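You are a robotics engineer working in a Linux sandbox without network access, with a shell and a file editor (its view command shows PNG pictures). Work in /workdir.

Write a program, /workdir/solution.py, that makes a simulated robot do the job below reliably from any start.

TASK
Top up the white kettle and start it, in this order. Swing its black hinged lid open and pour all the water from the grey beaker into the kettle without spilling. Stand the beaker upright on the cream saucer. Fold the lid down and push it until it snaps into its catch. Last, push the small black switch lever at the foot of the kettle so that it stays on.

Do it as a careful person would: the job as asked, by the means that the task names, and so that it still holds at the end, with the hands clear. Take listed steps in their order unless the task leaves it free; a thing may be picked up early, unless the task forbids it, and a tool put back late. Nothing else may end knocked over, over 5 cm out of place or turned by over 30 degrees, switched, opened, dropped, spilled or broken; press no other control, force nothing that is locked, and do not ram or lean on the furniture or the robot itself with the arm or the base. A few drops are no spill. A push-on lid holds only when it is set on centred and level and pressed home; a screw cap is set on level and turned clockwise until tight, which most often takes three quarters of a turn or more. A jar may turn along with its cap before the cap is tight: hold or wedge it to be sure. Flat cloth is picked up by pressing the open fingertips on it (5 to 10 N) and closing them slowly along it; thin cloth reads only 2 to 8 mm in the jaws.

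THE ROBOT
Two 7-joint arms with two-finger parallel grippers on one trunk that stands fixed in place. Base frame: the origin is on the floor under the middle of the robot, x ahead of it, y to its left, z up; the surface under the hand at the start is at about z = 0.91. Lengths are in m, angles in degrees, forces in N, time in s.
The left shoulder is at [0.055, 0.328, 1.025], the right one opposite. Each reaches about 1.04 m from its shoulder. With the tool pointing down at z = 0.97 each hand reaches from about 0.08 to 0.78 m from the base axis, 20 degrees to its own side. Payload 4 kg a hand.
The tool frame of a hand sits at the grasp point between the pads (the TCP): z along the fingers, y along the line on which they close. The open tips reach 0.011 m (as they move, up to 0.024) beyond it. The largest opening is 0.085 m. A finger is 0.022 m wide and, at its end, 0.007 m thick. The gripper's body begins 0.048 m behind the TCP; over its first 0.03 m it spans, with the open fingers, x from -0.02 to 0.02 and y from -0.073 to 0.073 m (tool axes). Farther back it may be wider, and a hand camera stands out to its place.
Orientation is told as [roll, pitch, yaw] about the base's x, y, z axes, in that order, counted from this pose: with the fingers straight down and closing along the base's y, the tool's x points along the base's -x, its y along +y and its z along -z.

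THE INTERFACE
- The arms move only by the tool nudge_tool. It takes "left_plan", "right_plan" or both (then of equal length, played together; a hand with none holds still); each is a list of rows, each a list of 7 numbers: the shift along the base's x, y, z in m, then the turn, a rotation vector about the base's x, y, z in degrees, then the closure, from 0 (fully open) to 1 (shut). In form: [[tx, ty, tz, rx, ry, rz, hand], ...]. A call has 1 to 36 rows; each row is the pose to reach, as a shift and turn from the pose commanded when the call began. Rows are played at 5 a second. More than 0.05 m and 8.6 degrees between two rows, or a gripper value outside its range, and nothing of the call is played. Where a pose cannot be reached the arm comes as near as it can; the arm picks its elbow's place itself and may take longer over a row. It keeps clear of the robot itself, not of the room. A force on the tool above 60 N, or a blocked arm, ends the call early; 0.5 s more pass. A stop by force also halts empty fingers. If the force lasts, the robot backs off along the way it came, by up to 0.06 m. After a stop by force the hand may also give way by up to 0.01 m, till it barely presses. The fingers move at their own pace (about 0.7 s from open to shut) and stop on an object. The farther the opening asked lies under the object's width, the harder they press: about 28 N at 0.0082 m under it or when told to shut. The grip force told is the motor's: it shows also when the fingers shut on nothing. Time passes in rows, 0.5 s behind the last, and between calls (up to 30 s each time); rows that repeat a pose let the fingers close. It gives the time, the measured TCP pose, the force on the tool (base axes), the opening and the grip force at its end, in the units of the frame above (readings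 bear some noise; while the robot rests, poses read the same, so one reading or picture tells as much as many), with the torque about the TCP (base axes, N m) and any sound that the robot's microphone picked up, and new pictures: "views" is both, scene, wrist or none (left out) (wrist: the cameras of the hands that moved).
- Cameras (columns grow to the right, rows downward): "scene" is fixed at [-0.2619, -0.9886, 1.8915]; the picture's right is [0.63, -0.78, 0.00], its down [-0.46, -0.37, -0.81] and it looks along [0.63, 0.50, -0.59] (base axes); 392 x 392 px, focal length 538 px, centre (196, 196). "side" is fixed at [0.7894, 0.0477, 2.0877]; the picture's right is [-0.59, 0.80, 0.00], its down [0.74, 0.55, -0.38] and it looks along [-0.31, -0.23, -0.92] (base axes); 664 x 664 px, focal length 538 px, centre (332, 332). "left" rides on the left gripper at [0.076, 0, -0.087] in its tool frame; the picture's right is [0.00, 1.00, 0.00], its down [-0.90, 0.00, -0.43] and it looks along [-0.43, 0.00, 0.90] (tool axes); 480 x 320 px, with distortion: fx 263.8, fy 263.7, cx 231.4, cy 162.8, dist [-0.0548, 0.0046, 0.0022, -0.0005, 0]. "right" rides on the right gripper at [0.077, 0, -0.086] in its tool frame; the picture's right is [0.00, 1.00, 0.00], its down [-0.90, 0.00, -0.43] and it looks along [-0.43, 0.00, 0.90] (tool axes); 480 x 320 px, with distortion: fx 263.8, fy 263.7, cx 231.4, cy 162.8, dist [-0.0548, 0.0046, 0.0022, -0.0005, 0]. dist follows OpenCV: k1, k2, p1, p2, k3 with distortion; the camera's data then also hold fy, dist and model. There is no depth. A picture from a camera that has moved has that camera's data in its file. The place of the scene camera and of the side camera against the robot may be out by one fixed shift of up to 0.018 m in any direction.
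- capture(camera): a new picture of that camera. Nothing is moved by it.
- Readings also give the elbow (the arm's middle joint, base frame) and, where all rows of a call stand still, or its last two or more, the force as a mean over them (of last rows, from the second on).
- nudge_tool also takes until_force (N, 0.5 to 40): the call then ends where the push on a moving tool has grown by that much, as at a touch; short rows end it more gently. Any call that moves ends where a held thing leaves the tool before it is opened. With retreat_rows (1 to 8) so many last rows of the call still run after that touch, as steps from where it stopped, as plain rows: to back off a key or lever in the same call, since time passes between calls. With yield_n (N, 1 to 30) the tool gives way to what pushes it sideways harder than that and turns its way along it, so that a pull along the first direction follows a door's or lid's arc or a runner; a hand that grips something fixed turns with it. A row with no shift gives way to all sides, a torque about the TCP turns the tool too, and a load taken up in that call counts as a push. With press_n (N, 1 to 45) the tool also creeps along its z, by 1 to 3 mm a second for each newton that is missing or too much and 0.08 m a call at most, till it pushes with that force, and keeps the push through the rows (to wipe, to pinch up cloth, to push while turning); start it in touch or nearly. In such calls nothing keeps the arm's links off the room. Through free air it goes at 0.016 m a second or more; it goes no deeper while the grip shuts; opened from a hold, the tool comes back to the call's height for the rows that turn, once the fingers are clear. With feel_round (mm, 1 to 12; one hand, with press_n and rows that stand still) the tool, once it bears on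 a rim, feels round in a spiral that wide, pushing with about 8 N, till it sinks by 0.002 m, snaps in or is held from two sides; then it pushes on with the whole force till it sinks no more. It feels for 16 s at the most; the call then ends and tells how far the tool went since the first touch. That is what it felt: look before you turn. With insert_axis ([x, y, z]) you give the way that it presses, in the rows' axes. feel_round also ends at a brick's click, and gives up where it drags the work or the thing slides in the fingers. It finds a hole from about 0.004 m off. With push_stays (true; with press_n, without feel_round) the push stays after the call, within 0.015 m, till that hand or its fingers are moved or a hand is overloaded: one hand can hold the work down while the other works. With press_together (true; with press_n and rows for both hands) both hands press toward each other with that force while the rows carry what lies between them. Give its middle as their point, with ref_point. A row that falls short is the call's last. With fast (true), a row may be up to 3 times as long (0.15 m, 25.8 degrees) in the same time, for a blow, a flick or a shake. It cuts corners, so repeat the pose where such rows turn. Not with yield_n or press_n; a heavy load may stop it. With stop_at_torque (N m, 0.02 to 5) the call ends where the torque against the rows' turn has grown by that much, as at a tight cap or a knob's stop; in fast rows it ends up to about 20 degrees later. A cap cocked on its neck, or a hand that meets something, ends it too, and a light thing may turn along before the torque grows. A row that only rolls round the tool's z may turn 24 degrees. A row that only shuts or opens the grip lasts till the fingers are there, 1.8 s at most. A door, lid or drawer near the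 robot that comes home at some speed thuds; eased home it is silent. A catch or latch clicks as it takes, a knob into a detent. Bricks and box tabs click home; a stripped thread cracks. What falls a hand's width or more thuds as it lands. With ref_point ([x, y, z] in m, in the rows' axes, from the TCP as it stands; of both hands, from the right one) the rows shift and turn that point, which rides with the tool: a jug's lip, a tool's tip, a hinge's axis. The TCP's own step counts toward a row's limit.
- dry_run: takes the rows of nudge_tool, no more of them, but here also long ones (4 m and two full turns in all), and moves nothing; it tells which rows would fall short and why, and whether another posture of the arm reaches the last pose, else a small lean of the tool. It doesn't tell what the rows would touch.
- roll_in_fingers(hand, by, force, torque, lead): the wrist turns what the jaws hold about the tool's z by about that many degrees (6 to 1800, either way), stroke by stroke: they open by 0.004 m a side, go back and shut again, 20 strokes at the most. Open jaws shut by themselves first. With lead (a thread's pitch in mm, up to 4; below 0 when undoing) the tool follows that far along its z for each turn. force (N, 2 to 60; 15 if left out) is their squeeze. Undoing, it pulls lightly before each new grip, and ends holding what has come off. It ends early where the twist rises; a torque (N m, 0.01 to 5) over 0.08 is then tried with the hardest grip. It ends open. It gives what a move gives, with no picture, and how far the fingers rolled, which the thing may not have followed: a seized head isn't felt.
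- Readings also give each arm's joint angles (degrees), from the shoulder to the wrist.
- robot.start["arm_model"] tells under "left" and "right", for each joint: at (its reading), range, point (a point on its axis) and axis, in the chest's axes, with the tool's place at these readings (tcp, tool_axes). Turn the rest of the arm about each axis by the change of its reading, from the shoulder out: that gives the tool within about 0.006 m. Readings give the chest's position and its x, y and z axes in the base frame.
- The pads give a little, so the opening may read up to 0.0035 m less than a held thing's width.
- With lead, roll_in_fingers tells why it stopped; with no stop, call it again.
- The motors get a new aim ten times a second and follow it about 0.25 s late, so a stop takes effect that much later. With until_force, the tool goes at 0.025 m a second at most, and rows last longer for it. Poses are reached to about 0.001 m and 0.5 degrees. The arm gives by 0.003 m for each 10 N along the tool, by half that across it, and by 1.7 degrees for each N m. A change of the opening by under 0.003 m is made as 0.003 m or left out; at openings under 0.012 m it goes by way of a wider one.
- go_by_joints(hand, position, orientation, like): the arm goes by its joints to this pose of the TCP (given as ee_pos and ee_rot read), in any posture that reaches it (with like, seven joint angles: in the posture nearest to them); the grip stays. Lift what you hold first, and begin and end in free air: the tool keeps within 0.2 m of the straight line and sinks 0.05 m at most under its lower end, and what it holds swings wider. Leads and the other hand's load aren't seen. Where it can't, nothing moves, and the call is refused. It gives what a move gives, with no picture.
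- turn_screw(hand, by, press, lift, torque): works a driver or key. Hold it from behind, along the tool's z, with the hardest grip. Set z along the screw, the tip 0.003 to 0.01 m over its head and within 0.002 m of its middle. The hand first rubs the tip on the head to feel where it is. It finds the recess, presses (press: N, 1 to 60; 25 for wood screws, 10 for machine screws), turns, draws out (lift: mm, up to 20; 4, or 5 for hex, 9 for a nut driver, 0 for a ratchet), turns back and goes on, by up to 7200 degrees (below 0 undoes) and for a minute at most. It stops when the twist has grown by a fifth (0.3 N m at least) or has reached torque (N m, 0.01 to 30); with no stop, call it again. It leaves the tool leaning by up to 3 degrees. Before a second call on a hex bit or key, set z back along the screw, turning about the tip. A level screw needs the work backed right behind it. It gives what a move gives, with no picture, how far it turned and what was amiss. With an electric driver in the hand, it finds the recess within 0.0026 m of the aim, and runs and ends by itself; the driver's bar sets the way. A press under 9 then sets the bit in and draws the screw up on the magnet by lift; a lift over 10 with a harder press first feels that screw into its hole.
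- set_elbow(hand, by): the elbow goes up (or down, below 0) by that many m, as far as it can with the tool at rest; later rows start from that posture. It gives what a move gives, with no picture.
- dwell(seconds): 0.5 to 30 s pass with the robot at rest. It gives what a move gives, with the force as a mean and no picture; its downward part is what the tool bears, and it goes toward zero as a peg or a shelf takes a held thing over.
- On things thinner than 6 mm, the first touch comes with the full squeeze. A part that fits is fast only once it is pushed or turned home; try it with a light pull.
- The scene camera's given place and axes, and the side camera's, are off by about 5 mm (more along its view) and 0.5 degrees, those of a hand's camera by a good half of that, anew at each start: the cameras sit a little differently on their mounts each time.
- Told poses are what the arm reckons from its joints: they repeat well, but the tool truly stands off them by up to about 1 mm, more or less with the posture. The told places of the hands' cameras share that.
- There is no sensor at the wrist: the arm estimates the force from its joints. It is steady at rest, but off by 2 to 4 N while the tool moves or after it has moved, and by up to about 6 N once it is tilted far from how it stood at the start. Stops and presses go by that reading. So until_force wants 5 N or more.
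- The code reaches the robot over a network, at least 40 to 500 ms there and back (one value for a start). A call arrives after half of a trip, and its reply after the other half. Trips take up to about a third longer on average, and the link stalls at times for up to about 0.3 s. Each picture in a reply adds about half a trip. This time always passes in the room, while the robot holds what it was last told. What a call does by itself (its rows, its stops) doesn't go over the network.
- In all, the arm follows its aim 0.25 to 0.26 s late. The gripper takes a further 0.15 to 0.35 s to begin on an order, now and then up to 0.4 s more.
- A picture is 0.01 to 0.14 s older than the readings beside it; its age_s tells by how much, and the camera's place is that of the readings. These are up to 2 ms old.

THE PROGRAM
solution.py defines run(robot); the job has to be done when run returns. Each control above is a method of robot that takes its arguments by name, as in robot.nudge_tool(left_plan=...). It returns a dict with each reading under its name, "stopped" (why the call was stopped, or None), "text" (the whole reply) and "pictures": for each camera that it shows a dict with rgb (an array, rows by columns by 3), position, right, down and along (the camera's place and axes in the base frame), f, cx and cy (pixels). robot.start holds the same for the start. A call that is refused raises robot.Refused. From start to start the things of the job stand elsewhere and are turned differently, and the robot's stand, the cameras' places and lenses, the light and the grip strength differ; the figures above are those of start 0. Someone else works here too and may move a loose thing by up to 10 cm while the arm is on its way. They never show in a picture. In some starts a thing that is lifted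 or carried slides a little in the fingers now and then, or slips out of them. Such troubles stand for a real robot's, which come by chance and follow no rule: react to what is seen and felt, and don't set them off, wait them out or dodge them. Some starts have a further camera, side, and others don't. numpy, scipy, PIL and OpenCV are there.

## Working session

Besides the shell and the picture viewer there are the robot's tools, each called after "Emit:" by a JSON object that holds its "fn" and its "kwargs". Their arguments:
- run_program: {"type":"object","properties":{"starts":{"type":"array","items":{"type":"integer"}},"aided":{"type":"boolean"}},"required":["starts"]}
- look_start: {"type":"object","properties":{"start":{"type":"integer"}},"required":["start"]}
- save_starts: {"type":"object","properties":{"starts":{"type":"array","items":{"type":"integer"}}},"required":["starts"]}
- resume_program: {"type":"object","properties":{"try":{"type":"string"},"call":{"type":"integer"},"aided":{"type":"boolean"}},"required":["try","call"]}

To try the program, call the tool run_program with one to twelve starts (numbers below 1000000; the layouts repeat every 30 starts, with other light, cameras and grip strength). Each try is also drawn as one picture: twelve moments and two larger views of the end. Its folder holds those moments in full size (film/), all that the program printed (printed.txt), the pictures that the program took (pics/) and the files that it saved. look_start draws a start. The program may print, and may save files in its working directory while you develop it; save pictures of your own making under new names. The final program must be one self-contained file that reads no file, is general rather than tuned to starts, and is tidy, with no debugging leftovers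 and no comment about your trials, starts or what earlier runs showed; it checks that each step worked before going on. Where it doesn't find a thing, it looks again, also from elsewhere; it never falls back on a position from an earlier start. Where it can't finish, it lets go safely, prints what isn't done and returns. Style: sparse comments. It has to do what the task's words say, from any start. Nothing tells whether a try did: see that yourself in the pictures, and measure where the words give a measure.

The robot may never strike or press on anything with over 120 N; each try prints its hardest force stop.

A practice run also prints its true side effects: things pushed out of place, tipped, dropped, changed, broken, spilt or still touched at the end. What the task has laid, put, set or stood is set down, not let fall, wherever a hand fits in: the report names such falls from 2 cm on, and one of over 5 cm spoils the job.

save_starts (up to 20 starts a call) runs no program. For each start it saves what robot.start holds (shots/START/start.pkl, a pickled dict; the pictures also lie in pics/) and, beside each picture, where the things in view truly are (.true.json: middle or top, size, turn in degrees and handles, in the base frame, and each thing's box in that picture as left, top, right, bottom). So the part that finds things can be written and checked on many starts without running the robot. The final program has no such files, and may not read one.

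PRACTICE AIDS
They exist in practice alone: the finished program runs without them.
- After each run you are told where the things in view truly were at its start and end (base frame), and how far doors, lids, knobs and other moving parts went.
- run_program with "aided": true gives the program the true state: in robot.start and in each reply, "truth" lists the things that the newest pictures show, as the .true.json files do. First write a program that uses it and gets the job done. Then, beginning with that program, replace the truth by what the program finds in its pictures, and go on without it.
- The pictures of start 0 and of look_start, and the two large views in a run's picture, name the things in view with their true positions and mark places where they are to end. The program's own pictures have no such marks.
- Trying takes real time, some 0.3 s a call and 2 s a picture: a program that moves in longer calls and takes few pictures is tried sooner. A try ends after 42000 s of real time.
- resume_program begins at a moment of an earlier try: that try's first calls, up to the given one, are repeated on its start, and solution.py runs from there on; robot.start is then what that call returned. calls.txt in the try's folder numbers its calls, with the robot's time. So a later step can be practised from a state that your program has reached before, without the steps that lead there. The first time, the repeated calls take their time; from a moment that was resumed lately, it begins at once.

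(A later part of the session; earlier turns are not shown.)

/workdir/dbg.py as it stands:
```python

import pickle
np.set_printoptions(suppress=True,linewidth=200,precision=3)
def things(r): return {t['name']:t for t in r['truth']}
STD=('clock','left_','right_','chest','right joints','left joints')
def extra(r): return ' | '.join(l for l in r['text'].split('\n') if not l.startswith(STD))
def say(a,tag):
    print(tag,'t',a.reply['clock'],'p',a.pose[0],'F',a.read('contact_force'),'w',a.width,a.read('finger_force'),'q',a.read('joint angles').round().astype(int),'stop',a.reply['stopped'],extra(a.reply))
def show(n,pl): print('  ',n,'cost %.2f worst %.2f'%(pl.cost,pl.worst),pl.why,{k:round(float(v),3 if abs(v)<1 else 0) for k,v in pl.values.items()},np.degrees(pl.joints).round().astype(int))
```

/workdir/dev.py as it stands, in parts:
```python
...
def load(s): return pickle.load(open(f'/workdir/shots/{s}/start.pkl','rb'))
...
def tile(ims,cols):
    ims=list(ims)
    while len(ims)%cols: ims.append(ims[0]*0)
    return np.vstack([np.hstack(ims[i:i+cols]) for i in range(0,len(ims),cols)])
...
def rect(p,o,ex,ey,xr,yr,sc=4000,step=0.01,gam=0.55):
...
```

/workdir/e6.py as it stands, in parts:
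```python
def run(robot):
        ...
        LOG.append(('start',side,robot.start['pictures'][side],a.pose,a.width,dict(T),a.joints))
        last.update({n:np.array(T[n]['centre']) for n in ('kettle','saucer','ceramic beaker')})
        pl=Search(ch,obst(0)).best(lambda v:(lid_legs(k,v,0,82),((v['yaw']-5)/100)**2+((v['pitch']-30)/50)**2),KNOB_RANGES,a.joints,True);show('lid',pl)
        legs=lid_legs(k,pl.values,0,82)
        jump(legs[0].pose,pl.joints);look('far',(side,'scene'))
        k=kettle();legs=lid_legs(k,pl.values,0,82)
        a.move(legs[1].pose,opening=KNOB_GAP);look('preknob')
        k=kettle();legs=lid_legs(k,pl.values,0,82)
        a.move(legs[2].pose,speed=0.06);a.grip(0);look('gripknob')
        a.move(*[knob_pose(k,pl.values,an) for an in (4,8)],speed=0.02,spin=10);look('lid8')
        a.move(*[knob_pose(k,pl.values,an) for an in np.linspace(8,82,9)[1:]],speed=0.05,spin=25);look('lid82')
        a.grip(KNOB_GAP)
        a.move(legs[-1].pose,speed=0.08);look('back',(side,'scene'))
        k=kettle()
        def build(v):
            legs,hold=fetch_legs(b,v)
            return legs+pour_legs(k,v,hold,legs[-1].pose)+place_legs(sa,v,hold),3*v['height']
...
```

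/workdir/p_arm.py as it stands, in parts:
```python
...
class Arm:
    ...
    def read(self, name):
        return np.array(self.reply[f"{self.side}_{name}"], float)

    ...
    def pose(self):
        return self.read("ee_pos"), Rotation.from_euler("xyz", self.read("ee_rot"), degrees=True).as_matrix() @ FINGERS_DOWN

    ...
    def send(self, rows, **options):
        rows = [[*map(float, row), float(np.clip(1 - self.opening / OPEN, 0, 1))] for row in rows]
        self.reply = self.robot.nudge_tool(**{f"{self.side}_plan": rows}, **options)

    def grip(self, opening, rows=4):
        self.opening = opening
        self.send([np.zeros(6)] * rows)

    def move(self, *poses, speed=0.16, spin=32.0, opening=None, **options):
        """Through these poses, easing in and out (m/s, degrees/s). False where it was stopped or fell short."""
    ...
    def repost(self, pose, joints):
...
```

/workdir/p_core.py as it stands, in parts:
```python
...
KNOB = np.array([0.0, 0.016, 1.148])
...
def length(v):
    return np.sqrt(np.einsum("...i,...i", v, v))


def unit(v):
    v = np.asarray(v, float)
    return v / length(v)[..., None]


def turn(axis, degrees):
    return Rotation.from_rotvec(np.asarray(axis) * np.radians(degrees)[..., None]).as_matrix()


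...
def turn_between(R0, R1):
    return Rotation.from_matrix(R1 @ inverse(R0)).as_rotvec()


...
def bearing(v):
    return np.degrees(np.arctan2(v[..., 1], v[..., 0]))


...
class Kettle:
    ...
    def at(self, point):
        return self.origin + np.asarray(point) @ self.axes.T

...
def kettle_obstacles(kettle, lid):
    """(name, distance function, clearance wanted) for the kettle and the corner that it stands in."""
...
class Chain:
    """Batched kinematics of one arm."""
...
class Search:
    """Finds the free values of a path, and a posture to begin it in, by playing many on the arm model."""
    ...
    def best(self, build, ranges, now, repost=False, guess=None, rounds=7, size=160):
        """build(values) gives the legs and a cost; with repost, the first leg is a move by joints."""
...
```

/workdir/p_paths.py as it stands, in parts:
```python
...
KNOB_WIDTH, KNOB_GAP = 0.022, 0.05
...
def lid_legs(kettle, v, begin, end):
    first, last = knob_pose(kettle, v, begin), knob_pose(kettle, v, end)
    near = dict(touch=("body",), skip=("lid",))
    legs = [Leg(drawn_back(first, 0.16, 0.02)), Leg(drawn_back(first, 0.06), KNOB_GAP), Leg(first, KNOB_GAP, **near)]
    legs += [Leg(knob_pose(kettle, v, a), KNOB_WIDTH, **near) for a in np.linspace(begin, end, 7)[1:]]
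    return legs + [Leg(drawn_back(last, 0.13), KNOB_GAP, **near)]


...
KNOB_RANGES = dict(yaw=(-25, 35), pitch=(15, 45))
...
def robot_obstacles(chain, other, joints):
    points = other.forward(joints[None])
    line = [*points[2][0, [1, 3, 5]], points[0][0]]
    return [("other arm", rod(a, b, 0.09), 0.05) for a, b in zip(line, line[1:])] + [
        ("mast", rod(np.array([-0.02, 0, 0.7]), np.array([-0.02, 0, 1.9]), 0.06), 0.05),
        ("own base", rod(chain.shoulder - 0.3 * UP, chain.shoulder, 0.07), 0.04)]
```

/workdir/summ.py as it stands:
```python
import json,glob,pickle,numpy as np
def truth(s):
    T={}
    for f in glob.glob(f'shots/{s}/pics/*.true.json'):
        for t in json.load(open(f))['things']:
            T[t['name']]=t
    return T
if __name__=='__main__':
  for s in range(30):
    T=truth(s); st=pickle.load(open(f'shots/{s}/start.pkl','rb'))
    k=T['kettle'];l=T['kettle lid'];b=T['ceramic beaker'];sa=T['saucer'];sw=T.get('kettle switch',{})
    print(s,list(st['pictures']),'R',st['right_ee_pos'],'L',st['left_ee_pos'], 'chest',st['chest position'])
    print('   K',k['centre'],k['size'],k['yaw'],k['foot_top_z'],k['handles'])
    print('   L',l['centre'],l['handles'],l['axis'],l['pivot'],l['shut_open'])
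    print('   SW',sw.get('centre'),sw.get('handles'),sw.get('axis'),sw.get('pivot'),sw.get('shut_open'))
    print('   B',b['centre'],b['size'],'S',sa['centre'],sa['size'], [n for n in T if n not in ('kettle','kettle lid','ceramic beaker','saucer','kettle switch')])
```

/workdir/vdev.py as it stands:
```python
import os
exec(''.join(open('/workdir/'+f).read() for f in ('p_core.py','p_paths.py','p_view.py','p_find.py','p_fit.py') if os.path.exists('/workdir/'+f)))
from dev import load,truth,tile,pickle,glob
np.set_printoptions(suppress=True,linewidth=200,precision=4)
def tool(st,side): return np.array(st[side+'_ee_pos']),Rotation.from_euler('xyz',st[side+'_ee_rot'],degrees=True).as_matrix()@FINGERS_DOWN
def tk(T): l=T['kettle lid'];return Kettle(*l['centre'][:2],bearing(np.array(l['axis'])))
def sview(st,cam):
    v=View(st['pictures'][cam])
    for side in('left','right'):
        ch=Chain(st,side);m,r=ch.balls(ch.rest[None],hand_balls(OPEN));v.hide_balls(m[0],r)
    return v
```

```bash
cd /workdir && export OMP_NUM_THREADS=1 OPENBLAS_NUM_THREADS=1 && for s in 1 3 9 14 17 24 29 15; do echo "== $s"; head -7 runs/009_start$s/printed.txt | grep -v -E "^(far|preknob)" | cut -c1-230; done; python - <<'EOF'
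from dev import *
ims=[]
for s in (1,3,17,9):
    L=pickle.load(open(f'runs/009_start{s}/log.pkl','rb'))
    for t in ('preknob','gripknob','lid8','lid82'):
        e=[e for e in L if e[0]==t][0]
        im=(255*(e[2]['rgb'][:,:,::-1]/255.)**0.55).astype(np.uint8).copy();cv2.putText(im,f'{s} {t}',(5,20),0,0.7,(0,255,255),2);ims.append(im)
cv2.imwrite('v/a.png',tile(ims,4))
EOF
```

```text
== 1
   lid cost 0.01 worst 1.00 joint range {'yaw': -1.0, 'pitch': 31.0} [-131  -56  -67   64  -49   65  -16]
gripknob t 16.9 lid -0.0 kyaw -135.0 sw 0.0 w 0.0235 inhand  tilt 0   
lid8 t 19.5 lid 0.1 kyaw -135.0 sw 0.0 w 0.0235 inhand  tilt 0  kettle moved [4. 3. 3.]  
lid82 t 22.5 lid -0.0 kyaw -135.0 sw 0.0 w 0.0 inhand  tilt 0  kettle moved [-6. -5. -3.] stopped in row 9 (right hand): the held thing left the tool; the commanded pose is now the measured one stopped in row 9 (right hand): the h
back t 28.7 lid -0.0 kyaw -135.0 sw 0.0 w 0.0499 inhand  tilt 0   
== 3
   lid cost 0.02 worst 0.99 joint range {'yaw': -4.0, 'pitch': 29.0} [-130  -61  -57   72  -57   66  -10]
REPOST True 18.402407793940785 [  4.   9. -14.  -0.  18.  -9. -10.]
gripknob t 16.3 lid -0.0 kyaw -135.0 sw 0.0 w 0.0235 inhand  tilt 0   
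lid8 t 18.8 lid 0.1 kyaw -136.0 sw 0.0 w 0.0235 inhand  tilt 0  kettle moved [6. 3. 2.]  
lid82 t 21.6 lid -0.0 kyaw -132.0 sw 0.0 w 0.0 inhand  tilt 0  kettle moved [-16.   1.  -2.] stopped in row 9 (right hand): the held thing left the tool; the commanded pose is now the measured one stopped in row 9 (right hand): th
== 9
   lid cost 0.01 worst 1.00 joint range {'yaw': -1.0, 'pitch': 30.0} [-131  -59  -63   65  -53   67  -14]
REPOST True 21.742012772642905 [  3.   9. -17.  -1.  22.  -8. -11.]
gripknob t 17.6 lid 0.0 kyaw -135.0 sw 0.0 w 0.0235 inhand  tilt 0   
lid8 t 21.1 lid 7.5 kyaw -134.0 sw 0.0 w 0.0235 inhand  tilt 0   
lid82 t 26.5 lid 79.4 kyaw -135.0 sw 0.0 w 0.0235 inhand  tilt 0   
== 14
   lid cost 0.03 worst 0.98 joint range {'yaw': -6.0, 'pitch': 31.0} [ 51  61 123  68 -54  71 -14]
gripknob t 18.2 lid -0.0 kyaw -135.0 sw 0.0 w 0.0236 inhand  tilt 0   
lid8 t 20.2 lid 7.2 kyaw -135.0 sw 0.0 w 0.0236 inhand  tilt 0   
lid82 t 24.5 lid 78.6 kyaw -135.0 sw 0.0 w 0.0236 inhand  tilt 0   
back t 29.5 lid 81.9 kyaw -135.0 sw 0.0 w 0.0496 inhand  tilt 0   
== 17
   lid cost 0.01 worst 0.99 swing {'yaw': 2.0, 'pitch': 31.0} [-20  35 -59  62  65  49 -43]
gripknob t 14.6 lid 0.0 kyaw -90.0 sw 0.0 w 0.0236 inhand  tilt 0   
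lid8 t 16.9 lid 0.1 kyaw -90.0 sw 0.0 w 0.0236 inhand  tilt 0   
lid82 t 19.9 lid -0.0 kyaw -91.0 sw 0.0 w 0.0 inhand  tilt 0  kettle moved [-3.  1.  0.] stopped in row 12 (left hand): the held thing left the tool; the commanded pose is now the measured one stopped in row 12 (left hand): the he
back t 25.1 lid -0.0 kyaw -91.0 sw 0.0 w 0.0505 inhand  tilt 0   
== 24
   lid cost 0.02 worst 0.98 joint range {'yaw': -4.0, 'pitch': 31.0} [ 51  57 114  62 -46  69 -22]
gripknob t 20.8 lid -0.0 kyaw -135.0 sw 0.0 w 0.0236 inhand  tilt 0   
lid8 t 23.5 lid 0.1 kyaw -135.0 sw 0.0 w 0.0236 inhand  tilt 0  kettle moved [6. 3. 2.]  
lid82 t 27.2 lid -0.0 kyaw -131.0 sw 0.0 w 0.0 inhand  tilt 0  kettle moved [-6. -5. -2.] stopped in row 12 (right hand): the held thing left the tool; the commanded pose is now the measured one stopped in row 12 (right hand): the
back t 33.4 lid -0.0 kyaw -131.0 sw 0.0 w 0.0496 inhand  tilt 0   
== 29
   lid cost 0.03 worst 0.98 joint range {'yaw': -6.0, 'pitch': 31.0} [ 43  68 139  68 -71  84  -8]
REPOST True 21.147020207260578 [  8. -10. -18.   0.  21. -14.  -7.]
gripknob t 18.4 lid -0.0 kyaw -135.0 sw 0.0 w 0.0238 inhand  tilt 0   
lid8 t 20.5 lid 7.8 kyaw -136.0 sw 0.0 w 0.0238 inhand  tilt 0   
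lid82 t 24.7 lid 80.5 kyaw -135.0 sw 0.0 w 0.0238 inhand  tilt 0   
== 15
   lid cost 0.02 worst 1.00 other arm {'yaw': 5.0, 'pitch': 30.0} [ 45  57 112  60 -56  64 -11]
gripknob t 18.2 lid 0.0 kyaw -135.0 sw 0.0 w 0.0238 inhand  tilt 0   
lid8 t 20.7 lid 0.1 kyaw -135.0 sw 0.0 w 0.0231 inhand  tilt 0  kettle moved [3. 1. 1.]  
lid82 t 25.2 lid 2.9 kyaw -130.0 sw 0.0 w 0.0 inhand  tilt 0  kettle moved [-4. -8. -1.] stopped in row 18 (right hand): the held thing left the tool; the commanded pose is now the measured one stopped in row 18 (right hand): the 
back t 30.2 lid 2.9 kyaw -130.0 sw 0.0 w 0.0502 inhand  tilt 0   
```

View /workdir/v/a.png

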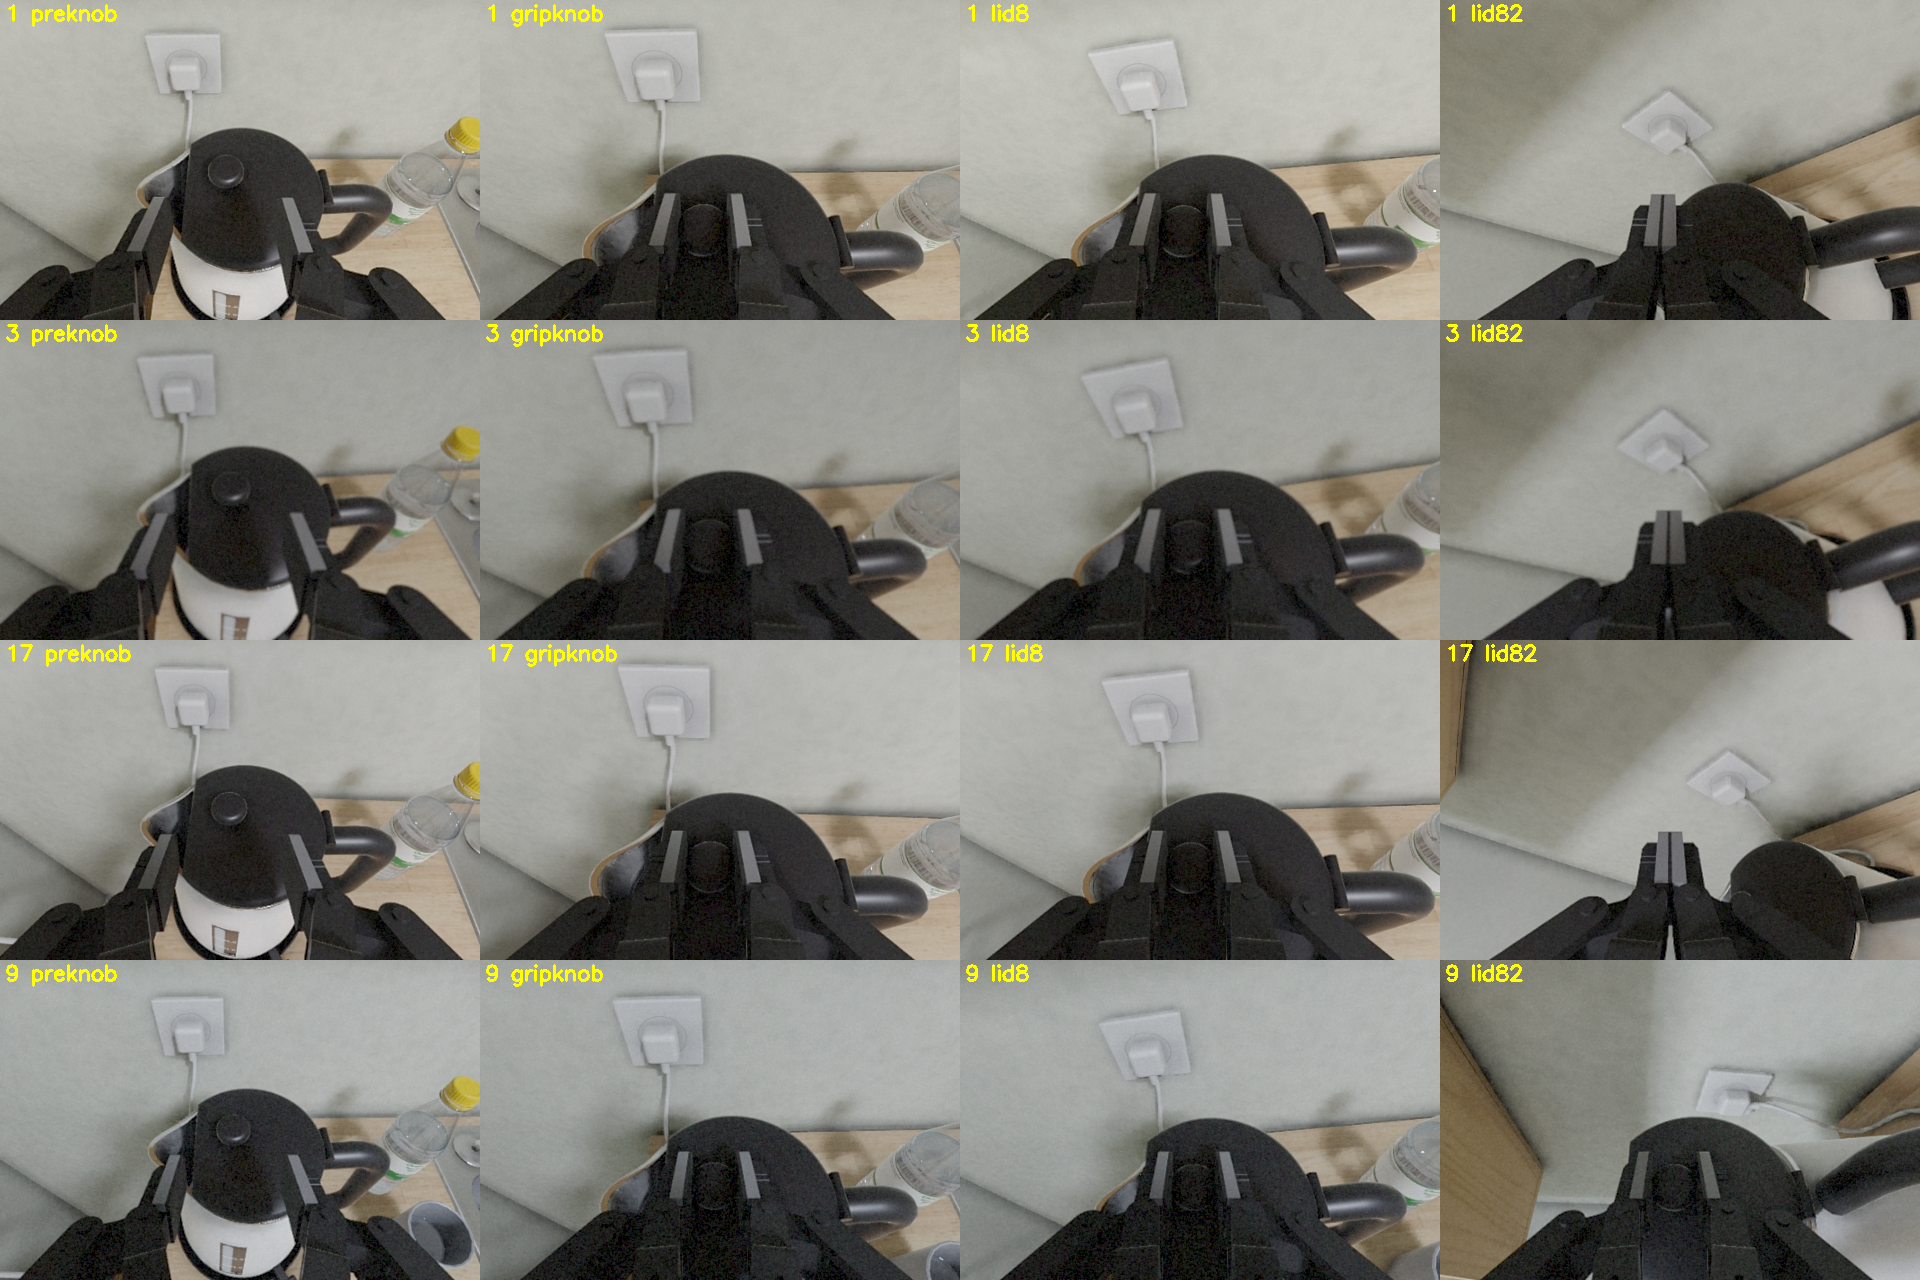

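```bash
cd /workdir && cat > e7.py <<'EOF'
def run(robot):
    T=things(robot.start);LOG=[]
    l=T['kettle lid'];k=Kettle(*l['centre'][:2],bearing(np.array(l['axis'])))
    side='left' if k.origin[1]>0 else 'right';o='left' if side=='right' else 'right'
    a=Arm(robot,side);ch=a.chain;oc=Chain(robot.start,o)
    out=open('out.txt','w')
    def look(tag,cam=side):
        r=robot.capture(camera=cam);T.update(things(r))
        LOG.append((tag,cam,r['pictures'][cam],a.pose,a.width,dict(T),a.joints))
        K=T['kettle'];kn=np.array(T['kettle lid']['handles'][0])
        print(tag,'lid',T['kettle lid']['now'],'tilt',K['tilt'],'kettle',((np.array(K['centre'])-K0)@k.axes*1000).round(),'knob-in-tool',((kn-a.pose[0])@a.pose[1]*1000).round(1),'F',((a.read('contact_force')-F0)@k.axes).round(1),'M',(a.read('ft_torque')@k.axes).round(2),'w',a.width,a.read('finger_force'),extra(a.reply)[:60],file=out)
    K0=np.array(T['kettle']['centre']);F0=0
    pl=Search(ch,robot_obstacles(ch,oc,oc.rest)+kettle_obstacles(k,0)).best(lambda v:(lid_legs(k,v,0,82),((v['yaw']-5)/100)**2+((v['pitch']-30)/50)**2),KNOB_RANGES,a.joints,True)
    legs=lid_legs(k,pl.values,0,82)
    a.repost(legs[0].pose,pl.joints)
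    a.move(legs[1].pose,opening=KNOB_GAP)
    a.move(legs[2].pose,speed=0.06);a.grip(KNOB_GAP);F0=a.read('contact_force');look('at');a.grip(0);look('grip')
    for i in range(10):
        a.send([[0,0,0.002,0,0,0]]*3);look(f'up{2*i+2}')
        if T['kettle lid']['now']>4 or a.width<0.01:break
    pickle.dump(LOG,open('log.pkl','wb'));out.close()
EOF
cat p_core.py p_paths.py p_arm.py dbg.py e7.py > solution.py
```

```text
(no output)
```

Emit:
{"fn": "run_program", "kwargs": {"starts": [1,17,3], "aided": true}}

```text
start 1: the program ran to its end; ended at 36 s after 27 calls; force stops 0; side effects: kettle lid is still touched; picture: runs/010_start1/film.png
truly, at the start (base frame, m): kettle lid middle [0.796, -0.492, 1.125], turned to -0.0 degrees (shut 0.0, open 82.0); ceramic beaker middle [0.59, -0.443, 0.958], turned -58.0 degrees; kettle middle [0.775, -0.512, 1.024], turned -135.0 degrees; saucer middle [0.603, -0.227, 0.92], turned 55.0 degrees; kettle switch middle [0.69, -0.46, 0.948], turned to 0.0 degrees (shut 0.0, open 14.0); handkerchief middle [0.349, 0.467, 0.88], its own corners [[0.355, 0.331, 0.88], [0.483, 0.468, 0.88], [0.345, 0.596, 0.881], [0.218, 0.459, 0.881]], 100% lying open; linen napkin middle [0.548, 0.265, 0.88], its own corners [[0.548, 0.067, 0.88], [0.746, 0.265, 0.88], [0.548, 0.463, 0.88], [0.35, 0.265, 0.88]], 100% lying open; ironing board middle [0.562, 0.251, 0.439], turned 135.0 degrees; top drawer middle [0.589, -0.423, 0.78], slid to 0.0 (shut 0.0, open 0.475)
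truly, at the end (base frame, m): kettle lid middle [0.8, -0.49, 1.135], turned to 0.1 degrees (shut 0.0, open 82.0); ceramic beaker middle [0.59, -0.443, 0.958], turned -58.0 degrees; kettle middle [0.794, -0.495, 1.03], turned -135.0 degrees; saucer middle [0.603, -0.227, 0.92], turned 55.0 degrees; kettle switch middle [0.72, -0.433, 0.951], turned to -0.0 degrees (shut 0.0, open 14.0); kettle plug middle [0.967, -0.571, 1.1], turned -135.0 degrees; lid middle [0.686, -0.686, 1.12], turned -135.0 degrees; kettle base middle [0.798, -0.489, 0.921], turned -135.0 degrees; kettle cord middle [0.929, -0.557, 0.961]; handkerchief middle [0.349, 0.467, 0.88], its own corners [[0.355, 0.331, 0.88], [0.483, 0.468, 0.88], [0.345, 0.596, 0.881], [0.218, 0.459, 0.881]], 100% lying open; water bottle middle [0.686, -0.686, 1.016], turned -135.0 degrees; tea box middle [0.791, -0.516, 1.473], turned -135.0 degrees; linen napkin middle [0.548, 0.265, 0.88], its own corners [[0.548, 0.067, 0.88], [0.746, 0.265, 0.88], [0.548, 0.463, 0.88], [0.35, 0.265, 0.88]], 100% lying open; tea box middle [0.89, -0.417, 1.473], turned -134.0 degrees; ceramic beaker middle [0.97, -0.463, 1.486], turned -136.0 degrees; tea box middle [0.691, -0.617, 1.473], turned -138.0 degrees
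truly, parts that move: kettle lid turns from 0 (shut) to 82 (open) degrees: -0 at the start, -0 to 0.1 on the way, 0.1 at the end; kettle switch turns from 0 (shut) to 14 (open) degrees: 0 at the start, 0 to 0 on the way, -0 at the end; top drawer slides from 0 (shut) to 475 (open) mm: 0 at the start, 0 to 0 on the way, 0 at the end

start 17: the program ran to its end; ended at 28 s after 27 calls; force stops 0; side effects: kettle lid is still touched; picture: runs/010_start17/film.png
truly, at the start (base frame, m): kettle lid middle [0.96, 0.265, 1.125], turned to -0.0 degrees (shut 0.0, open 82.0); ceramic beaker middle [0.776, 0.032, 0.958], turned -161.0 degrees; kettle middle [0.96, 0.237, 1.024], turned -90.0 degrees; saucer middle [0.635, 0.232, 0.92], turned -110.0 degrees; kettle switch middle [0.863, 0.213, 0.948], turned to 0.0 degrees (shut 0.0, open 14.0); linen napkin middle [0.25, 0.625, 0.88], its own corners [[0.39, 0.485, 0.88], [0.39, 0.765, 0.88], [0.11, 0.765, 0.88], [0.11, 0.485, 0.88]], 100% lying open; iron heat dial middle [0.635, 0.625, 0.958], turned to 0.0 degrees (shut 0.0, open 270.0); ironing board middle [0.27, 0.625, 0.439], turned 180.0 degrees
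truly, at the end (base frame, m): kettle lid middle [0.963, 0.265, 1.126], turned to 0.1 degrees (shut 0.0, open 82.0); ceramic beaker middle [0.776, 0.032, 0.958], turned -161.0 degrees; kettle middle [0.961, 0.237, 1.025], turned -90.0 degrees; saucer middle [0.635, 0.232, 0.92], turned -110.0 degrees; kettle switch middle [0.864, 0.214, 0.95], turned to 0.0 degrees (shut 0.0, open 14.0); kettle plug middle [1.138, 0.33, 1.1], turned -90.0 degrees; kettle base middle [0.96, 0.268, 0.921], turned -90.0 degrees; lid middle [1.02, 0.05, 1.12], turned -90.0 degrees; kettle cord middle [1.101, 0.313, 0.961]; water bottle middle [1.02, 0.05, 1.016], turned -90.0 degrees; tea box middle [0.974, 0.244, 1.473], turned -90.0 degrees; tea box middle [0.975, 0.385, 1.473], turned -89.0 degrees; tea box middle [0.974, 0.102, 1.473], turned -93.0 degrees; top drawer middle [0.766, 0.167, 0.78], slid to 0.0 (shut 0.0, open 0.475); tea box middle [0.974, -0.04, 1.473], turned -91.0 degrees
truly, parts that move: kettle lid turns from 0 (shut) to 82 (open) degrees: -0 at the start, -0 to 0.1 on the way, 0.1 at the end; kettle switch turns from 0 (shut) to 14 (open) degrees: 0 at the start, 0 to 0 on the way, 0 at the end; iron heat dial turns from 0 (shut) to 270 (open) degrees: 0 at the start, 0 to 0 on the way, 0 at the end; top drawer slides from 0 (shut) to 475 (open) mm: 0 at the start, 0 to 0 on the way, 0 at the end

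start 3: the program ran to its end; ended at 26 s after 17 calls; force stops 0; side effects: kettle lid is still touched; picture: runs/010_start3/film.png
truly, at the start (base frame, m): kettle lid middle [0.76, -0.527, 1.125], turned to -0.0 degrees (shut 0.0, open 82.0); ceramic beaker middle [0.4, -0.373, 0.958], turned 15.0 degrees; kettle middle [0.74, -0.547, 1.024], turned -135.0 degrees; saucer middle [0.554, -0.238, 0.92], turned 40.0 degrees; kettle switch middle [0.655, -0.496, 0.948], turned to 0.0 degrees (shut 0.0, open 14.0); handkerchief middle [0.314, 0.431, 0.88], its own corners [[0.32, 0.295, 0.88], [0.447, 0.433, 0.88], [0.31, 0.561, 0.881], [0.183, 0.424, 0.881]], 100% lying open; linen napkin middle [0.513, 0.23, 0.88], its own corners [[0.513, 0.032, 0.88], [0.711, 0.23, 0.88], [0.513, 0.428, 0.88], [0.315, 0.23, 0.88]], 100% lying open; ironing board middle [0.527, 0.216, 0.439], turned 135.0 degrees; top drawer middle [0.554, -0.459, 0.78], slid to 0.0 (shut 0.0, open 0.475); iron plug middle [0.805, 0.239, 1.08], turned -45.0 degrees
truly, at the end (base frame, m): kettle lid middle [0.762, -0.525, 1.125], turned to -0.0 degrees (shut 0.0, open 82.0); ceramic beaker middle [0.4, -0.373, 0.958], turned 15.0 degrees; kettle middle [0.742, -0.545, 1.024], turned -135.0 degrees; saucer middle [0.554, -0.238, 0.92], turned 40.0 degrees; kettle switch middle [0.657, -0.493, 0.948], turned to 0.0 degrees (shut 0.0, open 14.0); kettle plug middle [0.932, -0.607, 1.1], turned -135.0 degrees; lid middle [0.651, -0.721, 1.12], turned -135.0 degrees; kettle base middle [0.762, -0.525, 0.921], turned -135.0 degrees; kettle cord middle [0.894, -0.592, 0.961]; handkerchief middle [0.314, 0.431, 0.88], its own corners [[0.32, 0.295, 0.88], [0.447,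 0.433, 0.88], [0.31, 0.561, 0.881], [0.183, 0.424, 0.881]], 100% lying open; water bottle middle [0.651, -0.721, 1.016], turned -135.0 degrees; tea box middle [0.756, -0.552, 1.473], turned -135.0 degrees; linen napkin middle [0.513, 0.23, 0.88], its own corners [[0.513, 0.032, 0.88], [0.711, 0.23, 0.88], [0.513, 0.428, 0.88], [0.315, 0.23, 0.88]], 100% lying open; tea box middle [0.855, -0.452, 1.473], turned -134.0 degrees; tea box middle [0.655, -0.652, 1.473], turned -138.0 degrees; ceramic beaker middle [0.934, -0.498, 1.486], turned -136.0 degrees
truly, parts that move: kettle lid turns from 0 (shut) to 82 (open) degrees: -0 at the start, -0 to 0.1 on the way, -0 at the end; kettle switch turns from 0 (shut) to 14 (open) degrees: 0 at the start, 0 to 0 on the way, 0 at the end; top drawer slides from 0 (shut) to 475 (open) mm: 0 at the start, 0 to 0 on the way, 0 at the end
```

```bash
cd /workdir; for d in runs/010_*; do echo $d; cat $d/out.txt; done
```

```text
runs/010_start1
at lid -0.0 tilt 0 kettle [0. 0. 0.] knob-in-tool [-4.2  0.  14.2] F [0. 0. 0.] M [ 0.08 -0.68  0.25] w 0.0499 0.0 
grip lid 0.0 tilt 0 kettle [0. 0. 0.] knob-in-tool [-4.2  0.3 14.2] F [ 0.8 -0.1  0. ] M [ 0.19 -0.67  0.51] w 0.0235 23.0 
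up2 lid 0.0 tilt 0 kettle [0. 0. 0.] knob-in-tool [-4.3  0.3 14.2] F [-0.6 -1.6 -4.9] M [ 0.23 -0.65  0.5 ] w 0.0235 22.7 
up4 lid 0.1 tilt 0 kettle [1. 1. 0.] knob-in-tool [-3.8  1.  13.9] F [  0.1  -1.8 -12.4] M [ 0.28 -0.59  0.39] w 0.0235 23.1 
up6 lid 0.1 tilt 1 kettle [1. 2. 1.] knob-in-tool [-4.1  1.1 13.8] F [  0.1  -1.6 -14.3] M [ 0.25 -0.73  0.44] w 0.0235 22.6 
up8 lid 0.1 tilt 3 kettle [1. 6. 2.] knob-in-tool [-5.2  1.1 14.1] F [  1.3   0.4 -12.4] M [ 0.17 -0.51  0.08] w 0.0235 22.9 
up10 lid 0.1 tilt 4 kettle [1. 9. 3.] knob-in-tool [-4.8  0.4 13.9] F [  1.1   0.3 -12.7] M [ 0.18 -0.37  0.09] w 0.0235 23.0 
up12 lid 0.1 tilt 5 kettle [ 1. 12.  3.] knob-in-tool [-5.   1.2 13.9] F [  0.4   0.2 -13.2] M [ 0.3  -0.49  0.02] w 0.0235 23.2 
up14 lid 0.1 tilt 6 kettle [ 1. 14.  4.] knob-in-tool [-5.4  0.7 13.9] F [  1.4   1.1 -13. ] M [ 0.2  -0.25 -0.12] w 0.0235 23.3 
up16 lid 0.1 tilt 8 kettle [ 1. 19.  5.] knob-in-tool [-5.3  0.7 14.8] F [ -0.2   0.5 -12. ] M [ 0.16 -0.3  -0.05] w 0.0235 22.7 
up18 lid 0.1 tilt 10 kettle [ 1. 23.  6.] knob-in-tool [-5.9  0.4 15.2] F [ -0.6  -0.3 -14.1] M [ 0.08 -0.54  0.03] w 0.0232 22.6 
up20 lid 0.1 tilt 11 kettle [ 1. 25.  6.] knob-in-tool [-6.4  1.8 15.3] F [ -0.8  -1.1 -14.6] M [ 0.13 -0.69  0.2 ] w 0.0232 23.1 
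runs/010_start17
at lid -0.0 tilt 0 kettle [0. 0. 0.] knob-in-tool [-3.7  0.7 14.7] F [0. 0. 0.] M [ 0.24  0.51 -0.28] w 0.0505 0.1 
grip lid 0.0 tilt 0 kettle [0. 0. 0.] knob-in-tool [-3.7  0.  14.8] F [ 0.1 -1.1  0.4] M [ 0.13  0.57 -0.51] w 0.0236 32.5 
up2 lid 0.0 tilt 0 kettle [0. 0. 0.] knob-in-tool [-3.8 -0.  14.7] F [-1.1 -0.5 -3.4] M [ 0.22  0.63 -0.5 ] w 0.0236 32.7 
up4 lid 0.1 tilt 0 kettle [0. 0. 0.] knob-in-tool [-3.2 -0.  14. ] F [-1.1 -0.5 -8.3] M [ 0.31  0.73 -0.32] w 0.0236 33.1 
up6 lid 0.1 tilt 0 kettle [0. 0. 0.] knob-in-tool [-3.1 -0.3 14.5] F [-1.3 -0.7 -7.6] M [ 0.31  0.74 -0.31] w 0.0236 32.8 
up8 lid 0.1 tilt 0 kettle [0. 0. 0.] knob-in-tool [-3.1 -0.  14.5] F [-1.3 -1.2 -8.1] M [ 0.27  0.65 -0.35] w 0.0236 32.4 
up10 lid 0.1 tilt 0 kettle [0. 0. 0.] knob-in-tool [-3.3 -0.1 14.3] F [-1.7 -0.4 -7.5] M [ 0.27  0.71 -0.38] w 0.0236 32.3 
up12 lid 0.1 tilt 0 kettle [1. 0. 0.] knob-in-tool [-3.   0.4 14.8] F [-1.8 -1.2 -7.5] M [ 0.24  0.73 -0.39] w 0.0236 33.1 
up14 lid 0.1 tilt 0 kettle [1. 0. 0.] knob-in-tool [-3.2  0.4 14.6] F [-1.6 -0.5 -8.8] M [ 0.22  0.66 -0.45] w 0.0236 32.8 
up16 lid 0.1 tilt 0 kettle [1. 0. 0.] knob-in-tool [-3.3  0.1 14.4] F [-2.2 -0.4 -8. ] M [ 0.24  0.65 -0.42] w 0.0236 32.7 
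up18 lid 0.1 tilt 1 kettle [1. 0. 1.] knob-in-tool [-3.5  0.2 14.3] F [-2.1 -0.7 -8.2] M [ 0.24  0.63 -0.39] w 0.0236 33.4 
up20 lid 0.1 tilt 1 kettle [1. 0. 1.] knob-in-tool [-3.3 -0.5 14.9] F [-1.5 -0.7 -8.6] M [ 0.22  0.61 -0.42] w 0.0236 32.5 
runs/010_start3
at lid -0.0 tilt 0 kettle [0. 0. 0.] knob-in-tool [-4.3 -0.  15.2] F [0. 0. 0.] M [-0.08 -0.12 -0.35] w 0.05 0.0 
grip lid 0.0 tilt 0 kettle [0. 0. 0.] knob-in-tool [-4.3  0.1 15.2] F [0.3 0.1 0.6] M [-0.12 -0.06 -0.3 ] w 0.0235 21.6 
up2 lid 0.0 tilt 0 kettle [0. 0. 0.] knob-in-tool [-4.3  0.1 15.2] F [-1.  -0.7 -4.3] M [-0.05 -0.04 -0.33] w 0.0235 21.9 
up4 lid 0.1 tilt 0 kettle [0. 0. 0.] knob-in-tool [-3.8 -0.8 15. ] F [ -0.6  -0.6 -10.9] M [ 0.06  0.18 -0.4 ] w 0.0235 21.9 
up6 lid 0.1 tilt 1 kettle [1. 3. 1.] knob-in-tool [-4.8 -0.6 15.1] F [ -0.1  -0.9 -11.9] M [ 0.11  0.09 -0.36] w 0.0235 21.7 
up8 lid 0.1 tilt 3 kettle [1. 6. 2.] knob-in-tool [-5.  -0.2 14.9] F [  0.8  -0.3 -12.3] M [ 0.13  0.11 -0.34] w 0.0235 21.9 
up10 lid -0.0 tilt 0 kettle [-0.  3.  0.] knob-in-tool [-16.7  -3.2  21.3] F [ 1.6 -0.8  3. ] M [ 0.04  0.03 -0.19] w 0.0 12.1 stopped in row 3 (right hand): the held thing left the tool;
```

```bash
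cd /workdir && python - <<'EOF'
from vdev import *
for s in (1,17):
    L=pickle.load(open(f'runs/010_start{s}/log.pkl','rb'))
    print(s,[round((e[3][0][2]-L[0][3][0][2])*1000,1) for e in L],[round(float(np.degrees(length(turn_between(L[0][3][1],e[3][1])))),1) for e in L])
    print(np.degrees(L[0][6]).round(1),np.degrees(L[-1][6]).round(1))
print(np.array(load(17)['arm_model']['left']['range']))
EOF
sed -n '1,30p' runs/010_start17/calls.txt | cut -c1-220
```

```text
1 [np.float64(0.0), np.float64(0.0), np.float64(0.1), np.float64(0.6), np.float64(1.8), np.float64(4.9), np.float64(6.4), np.float64(8.6), np.float64(10.0), np.float64(12.3), np.float64(14.1), np.float64(15.6)] [0.0, 0.0, 0.1, 0.5, 0.3, 0.3, 0.3, 0.3, 0.3, 0.2, 0.6, 0.6]
[-146.7  -62.5  -80.9   61.8  -56.1   51.7  -13.9] [-148.1  -61.2  -80.5   58.4  -55.1   54.6  -14.7]
17 [np.float64(0.0), np.float64(0.0), np.float64(0.1), np.float64(0.3), np.float64(0.5), np.float64(0.5), np.float64(0.6), np.float64(0.6), np.float64(0.7), np.float64(0.7), np.float64(0.8), np.float64(1.0)] [0.0, 0.1, 0.1, 0.4, 0.6, 0.5, 0.7, 0.9, 0.9, 1.0, 1.1, 1.3]
[ -7.9  54.1 -49.   39.   67.3  43.8 -34. ] [ -6.8  55.4 -50.1  34.7  65.5  46.6 -29.9]
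[[-175.  175.]
 [-126.  126.]
 [-175.  175.]
 [   2.  145.]
 [-175.  175.]
 [-117.  117.]
 [-175.  175.]]
1 7.3 s go_by_joints
2 9.3 s nudge_tool
3 11.7 s nudge_tool
4 13.0 s nudge_tool
5 13.1 s capture
6 15.2 s nudge_tool
7 15.3 s capture
8 16.5 s nudge_tool
9 16.5 s capture
10 17.7 s nudge_tool
11 17.8 s capture
12 19.0 s nudge_tool
13 19.0 s capture
14 20.2 s nudge_tool
15 20.2 s capture
16 21.4 s nudge_tool
17 21.5 s capture
18 22.7 s nudge_tool
19 22.7 s capture
20 23.9 s nudge_tool
21 23.9 s capture
22 25.1 s nudge_tool
23 25.2 s capture
24 26.4 s nudge_tool
25 26.4 s capture
26 27.6 s nudge_tool
27 27.7 s capture
```

```bash
cd /workdir && python - <<'EOF'
from vdev import *
from dev import rect
ims=[]
for s,cam in ((7,'scene'),(10,'scene'),(6,'scene'),(25,'scene')):
    st=load(s);p,R=tool(st,'right');pic={k:(np.array(v) if isinstance(v,list) else v) for k,v in st['pictures'][cam].items()}
    d=unit(pic['position']-p)@R;print(s,d)
    ex=R[:,0] if abs(d[1])>abs(d[0]) else R[:,1]
    ims.append(rect(pic,p,ex,-R[:,2],(-0.11,0.11),(-0.04,0.2),sc=2200,step=0.02))
L=pickle.load(open('runs/009_start14/log.pkl','rb'))+pickle.load(open('runs/009_start24/log.pkl','rb'))+pickle.load(open('runs/009_start29/log.pkl','rb'))+pickle.load(open('runs/009_start15/log.pkl','rb'))
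for e in L:
    if e[1]=='scene' and e[0]=='far':
        p,R=e[3];pic={k:(np.array(v) if isinstance(v,list) else v) for k,v in e[2].items()};d=unit(pic['position']-p)@R;print(d)
        ims.append(rect(pic,p,R[:,0],-R[:,2],(-0.11,0.11),(-0.04,0.2),sc=2200,step=0.02))
cv2.imwrite('v/a.png',tile(ims,4))
EOF
```

```text
7 [ 0.5141 -0.6158 -0.5971]
10 [ 0.411  -0.6693 -0.6189]
6 [-0.0926  0.6975 -0.7106]
25 [ 0.6512 -0.1097 -0.751 ]
[ 0.1904 -0.2617 -0.9462]
[ 0.1416 -0.3433 -0.9285]
[ 0.425   0.8606 -0.2805]
[ 0.1719 -0.3569 -0.9182]
```

View /workdir/v/a.png

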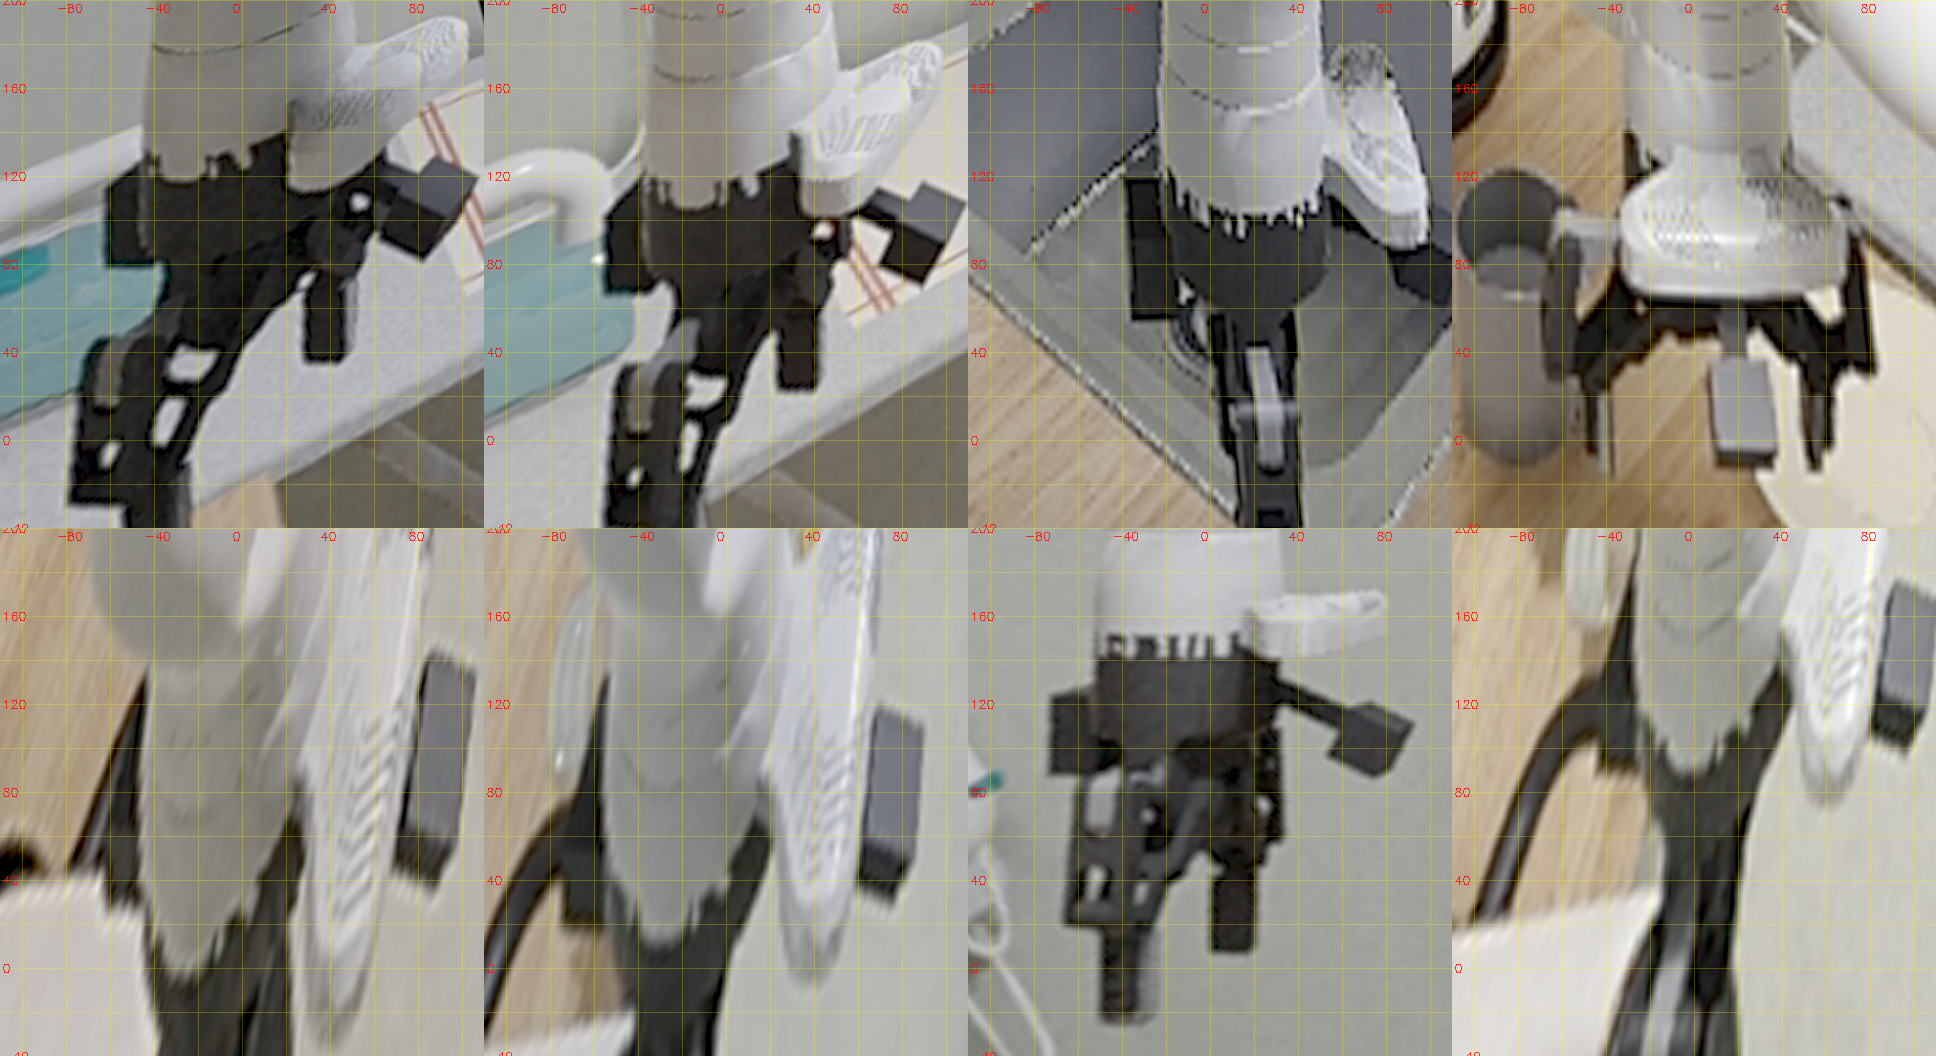

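```bash
cd /workdir && python - <<'EOF'
s=open('e7.py').read()
s=s[:s.index("    for i in range(10):")]+'''    G=a.pose;N=k.at(KNOB)
    for th,dz,du in ((0,3,2),(3,4,3),(6,4,3),(9,5,4),(12,5,4),(15,6,4),(18,7,4),(22,8,4)):
        S=turn(k.axes[:,0],th)
        a.move((N+S@(G[0]-N)+k.axes@[0,du/1000,dz/1000],S@G[1]),speed=0.02,spin=15);look(f'{th},{dz},{du} {((a.pose[0]-G[0])@k.axes*1000).round()}')
        if T['kettle lid']['now']>2 or a.width<0.01 or T['kettle']['tilt']>7:break
    pickle.dump(LOG,open('log.pkl','wb'));out.close()
'''
open('e8.py','w').write(s)
EOF
cat p_core.py p_paths.py p_arm.py dbg.py e8.py > solution.py
```

```text
(no output)
```

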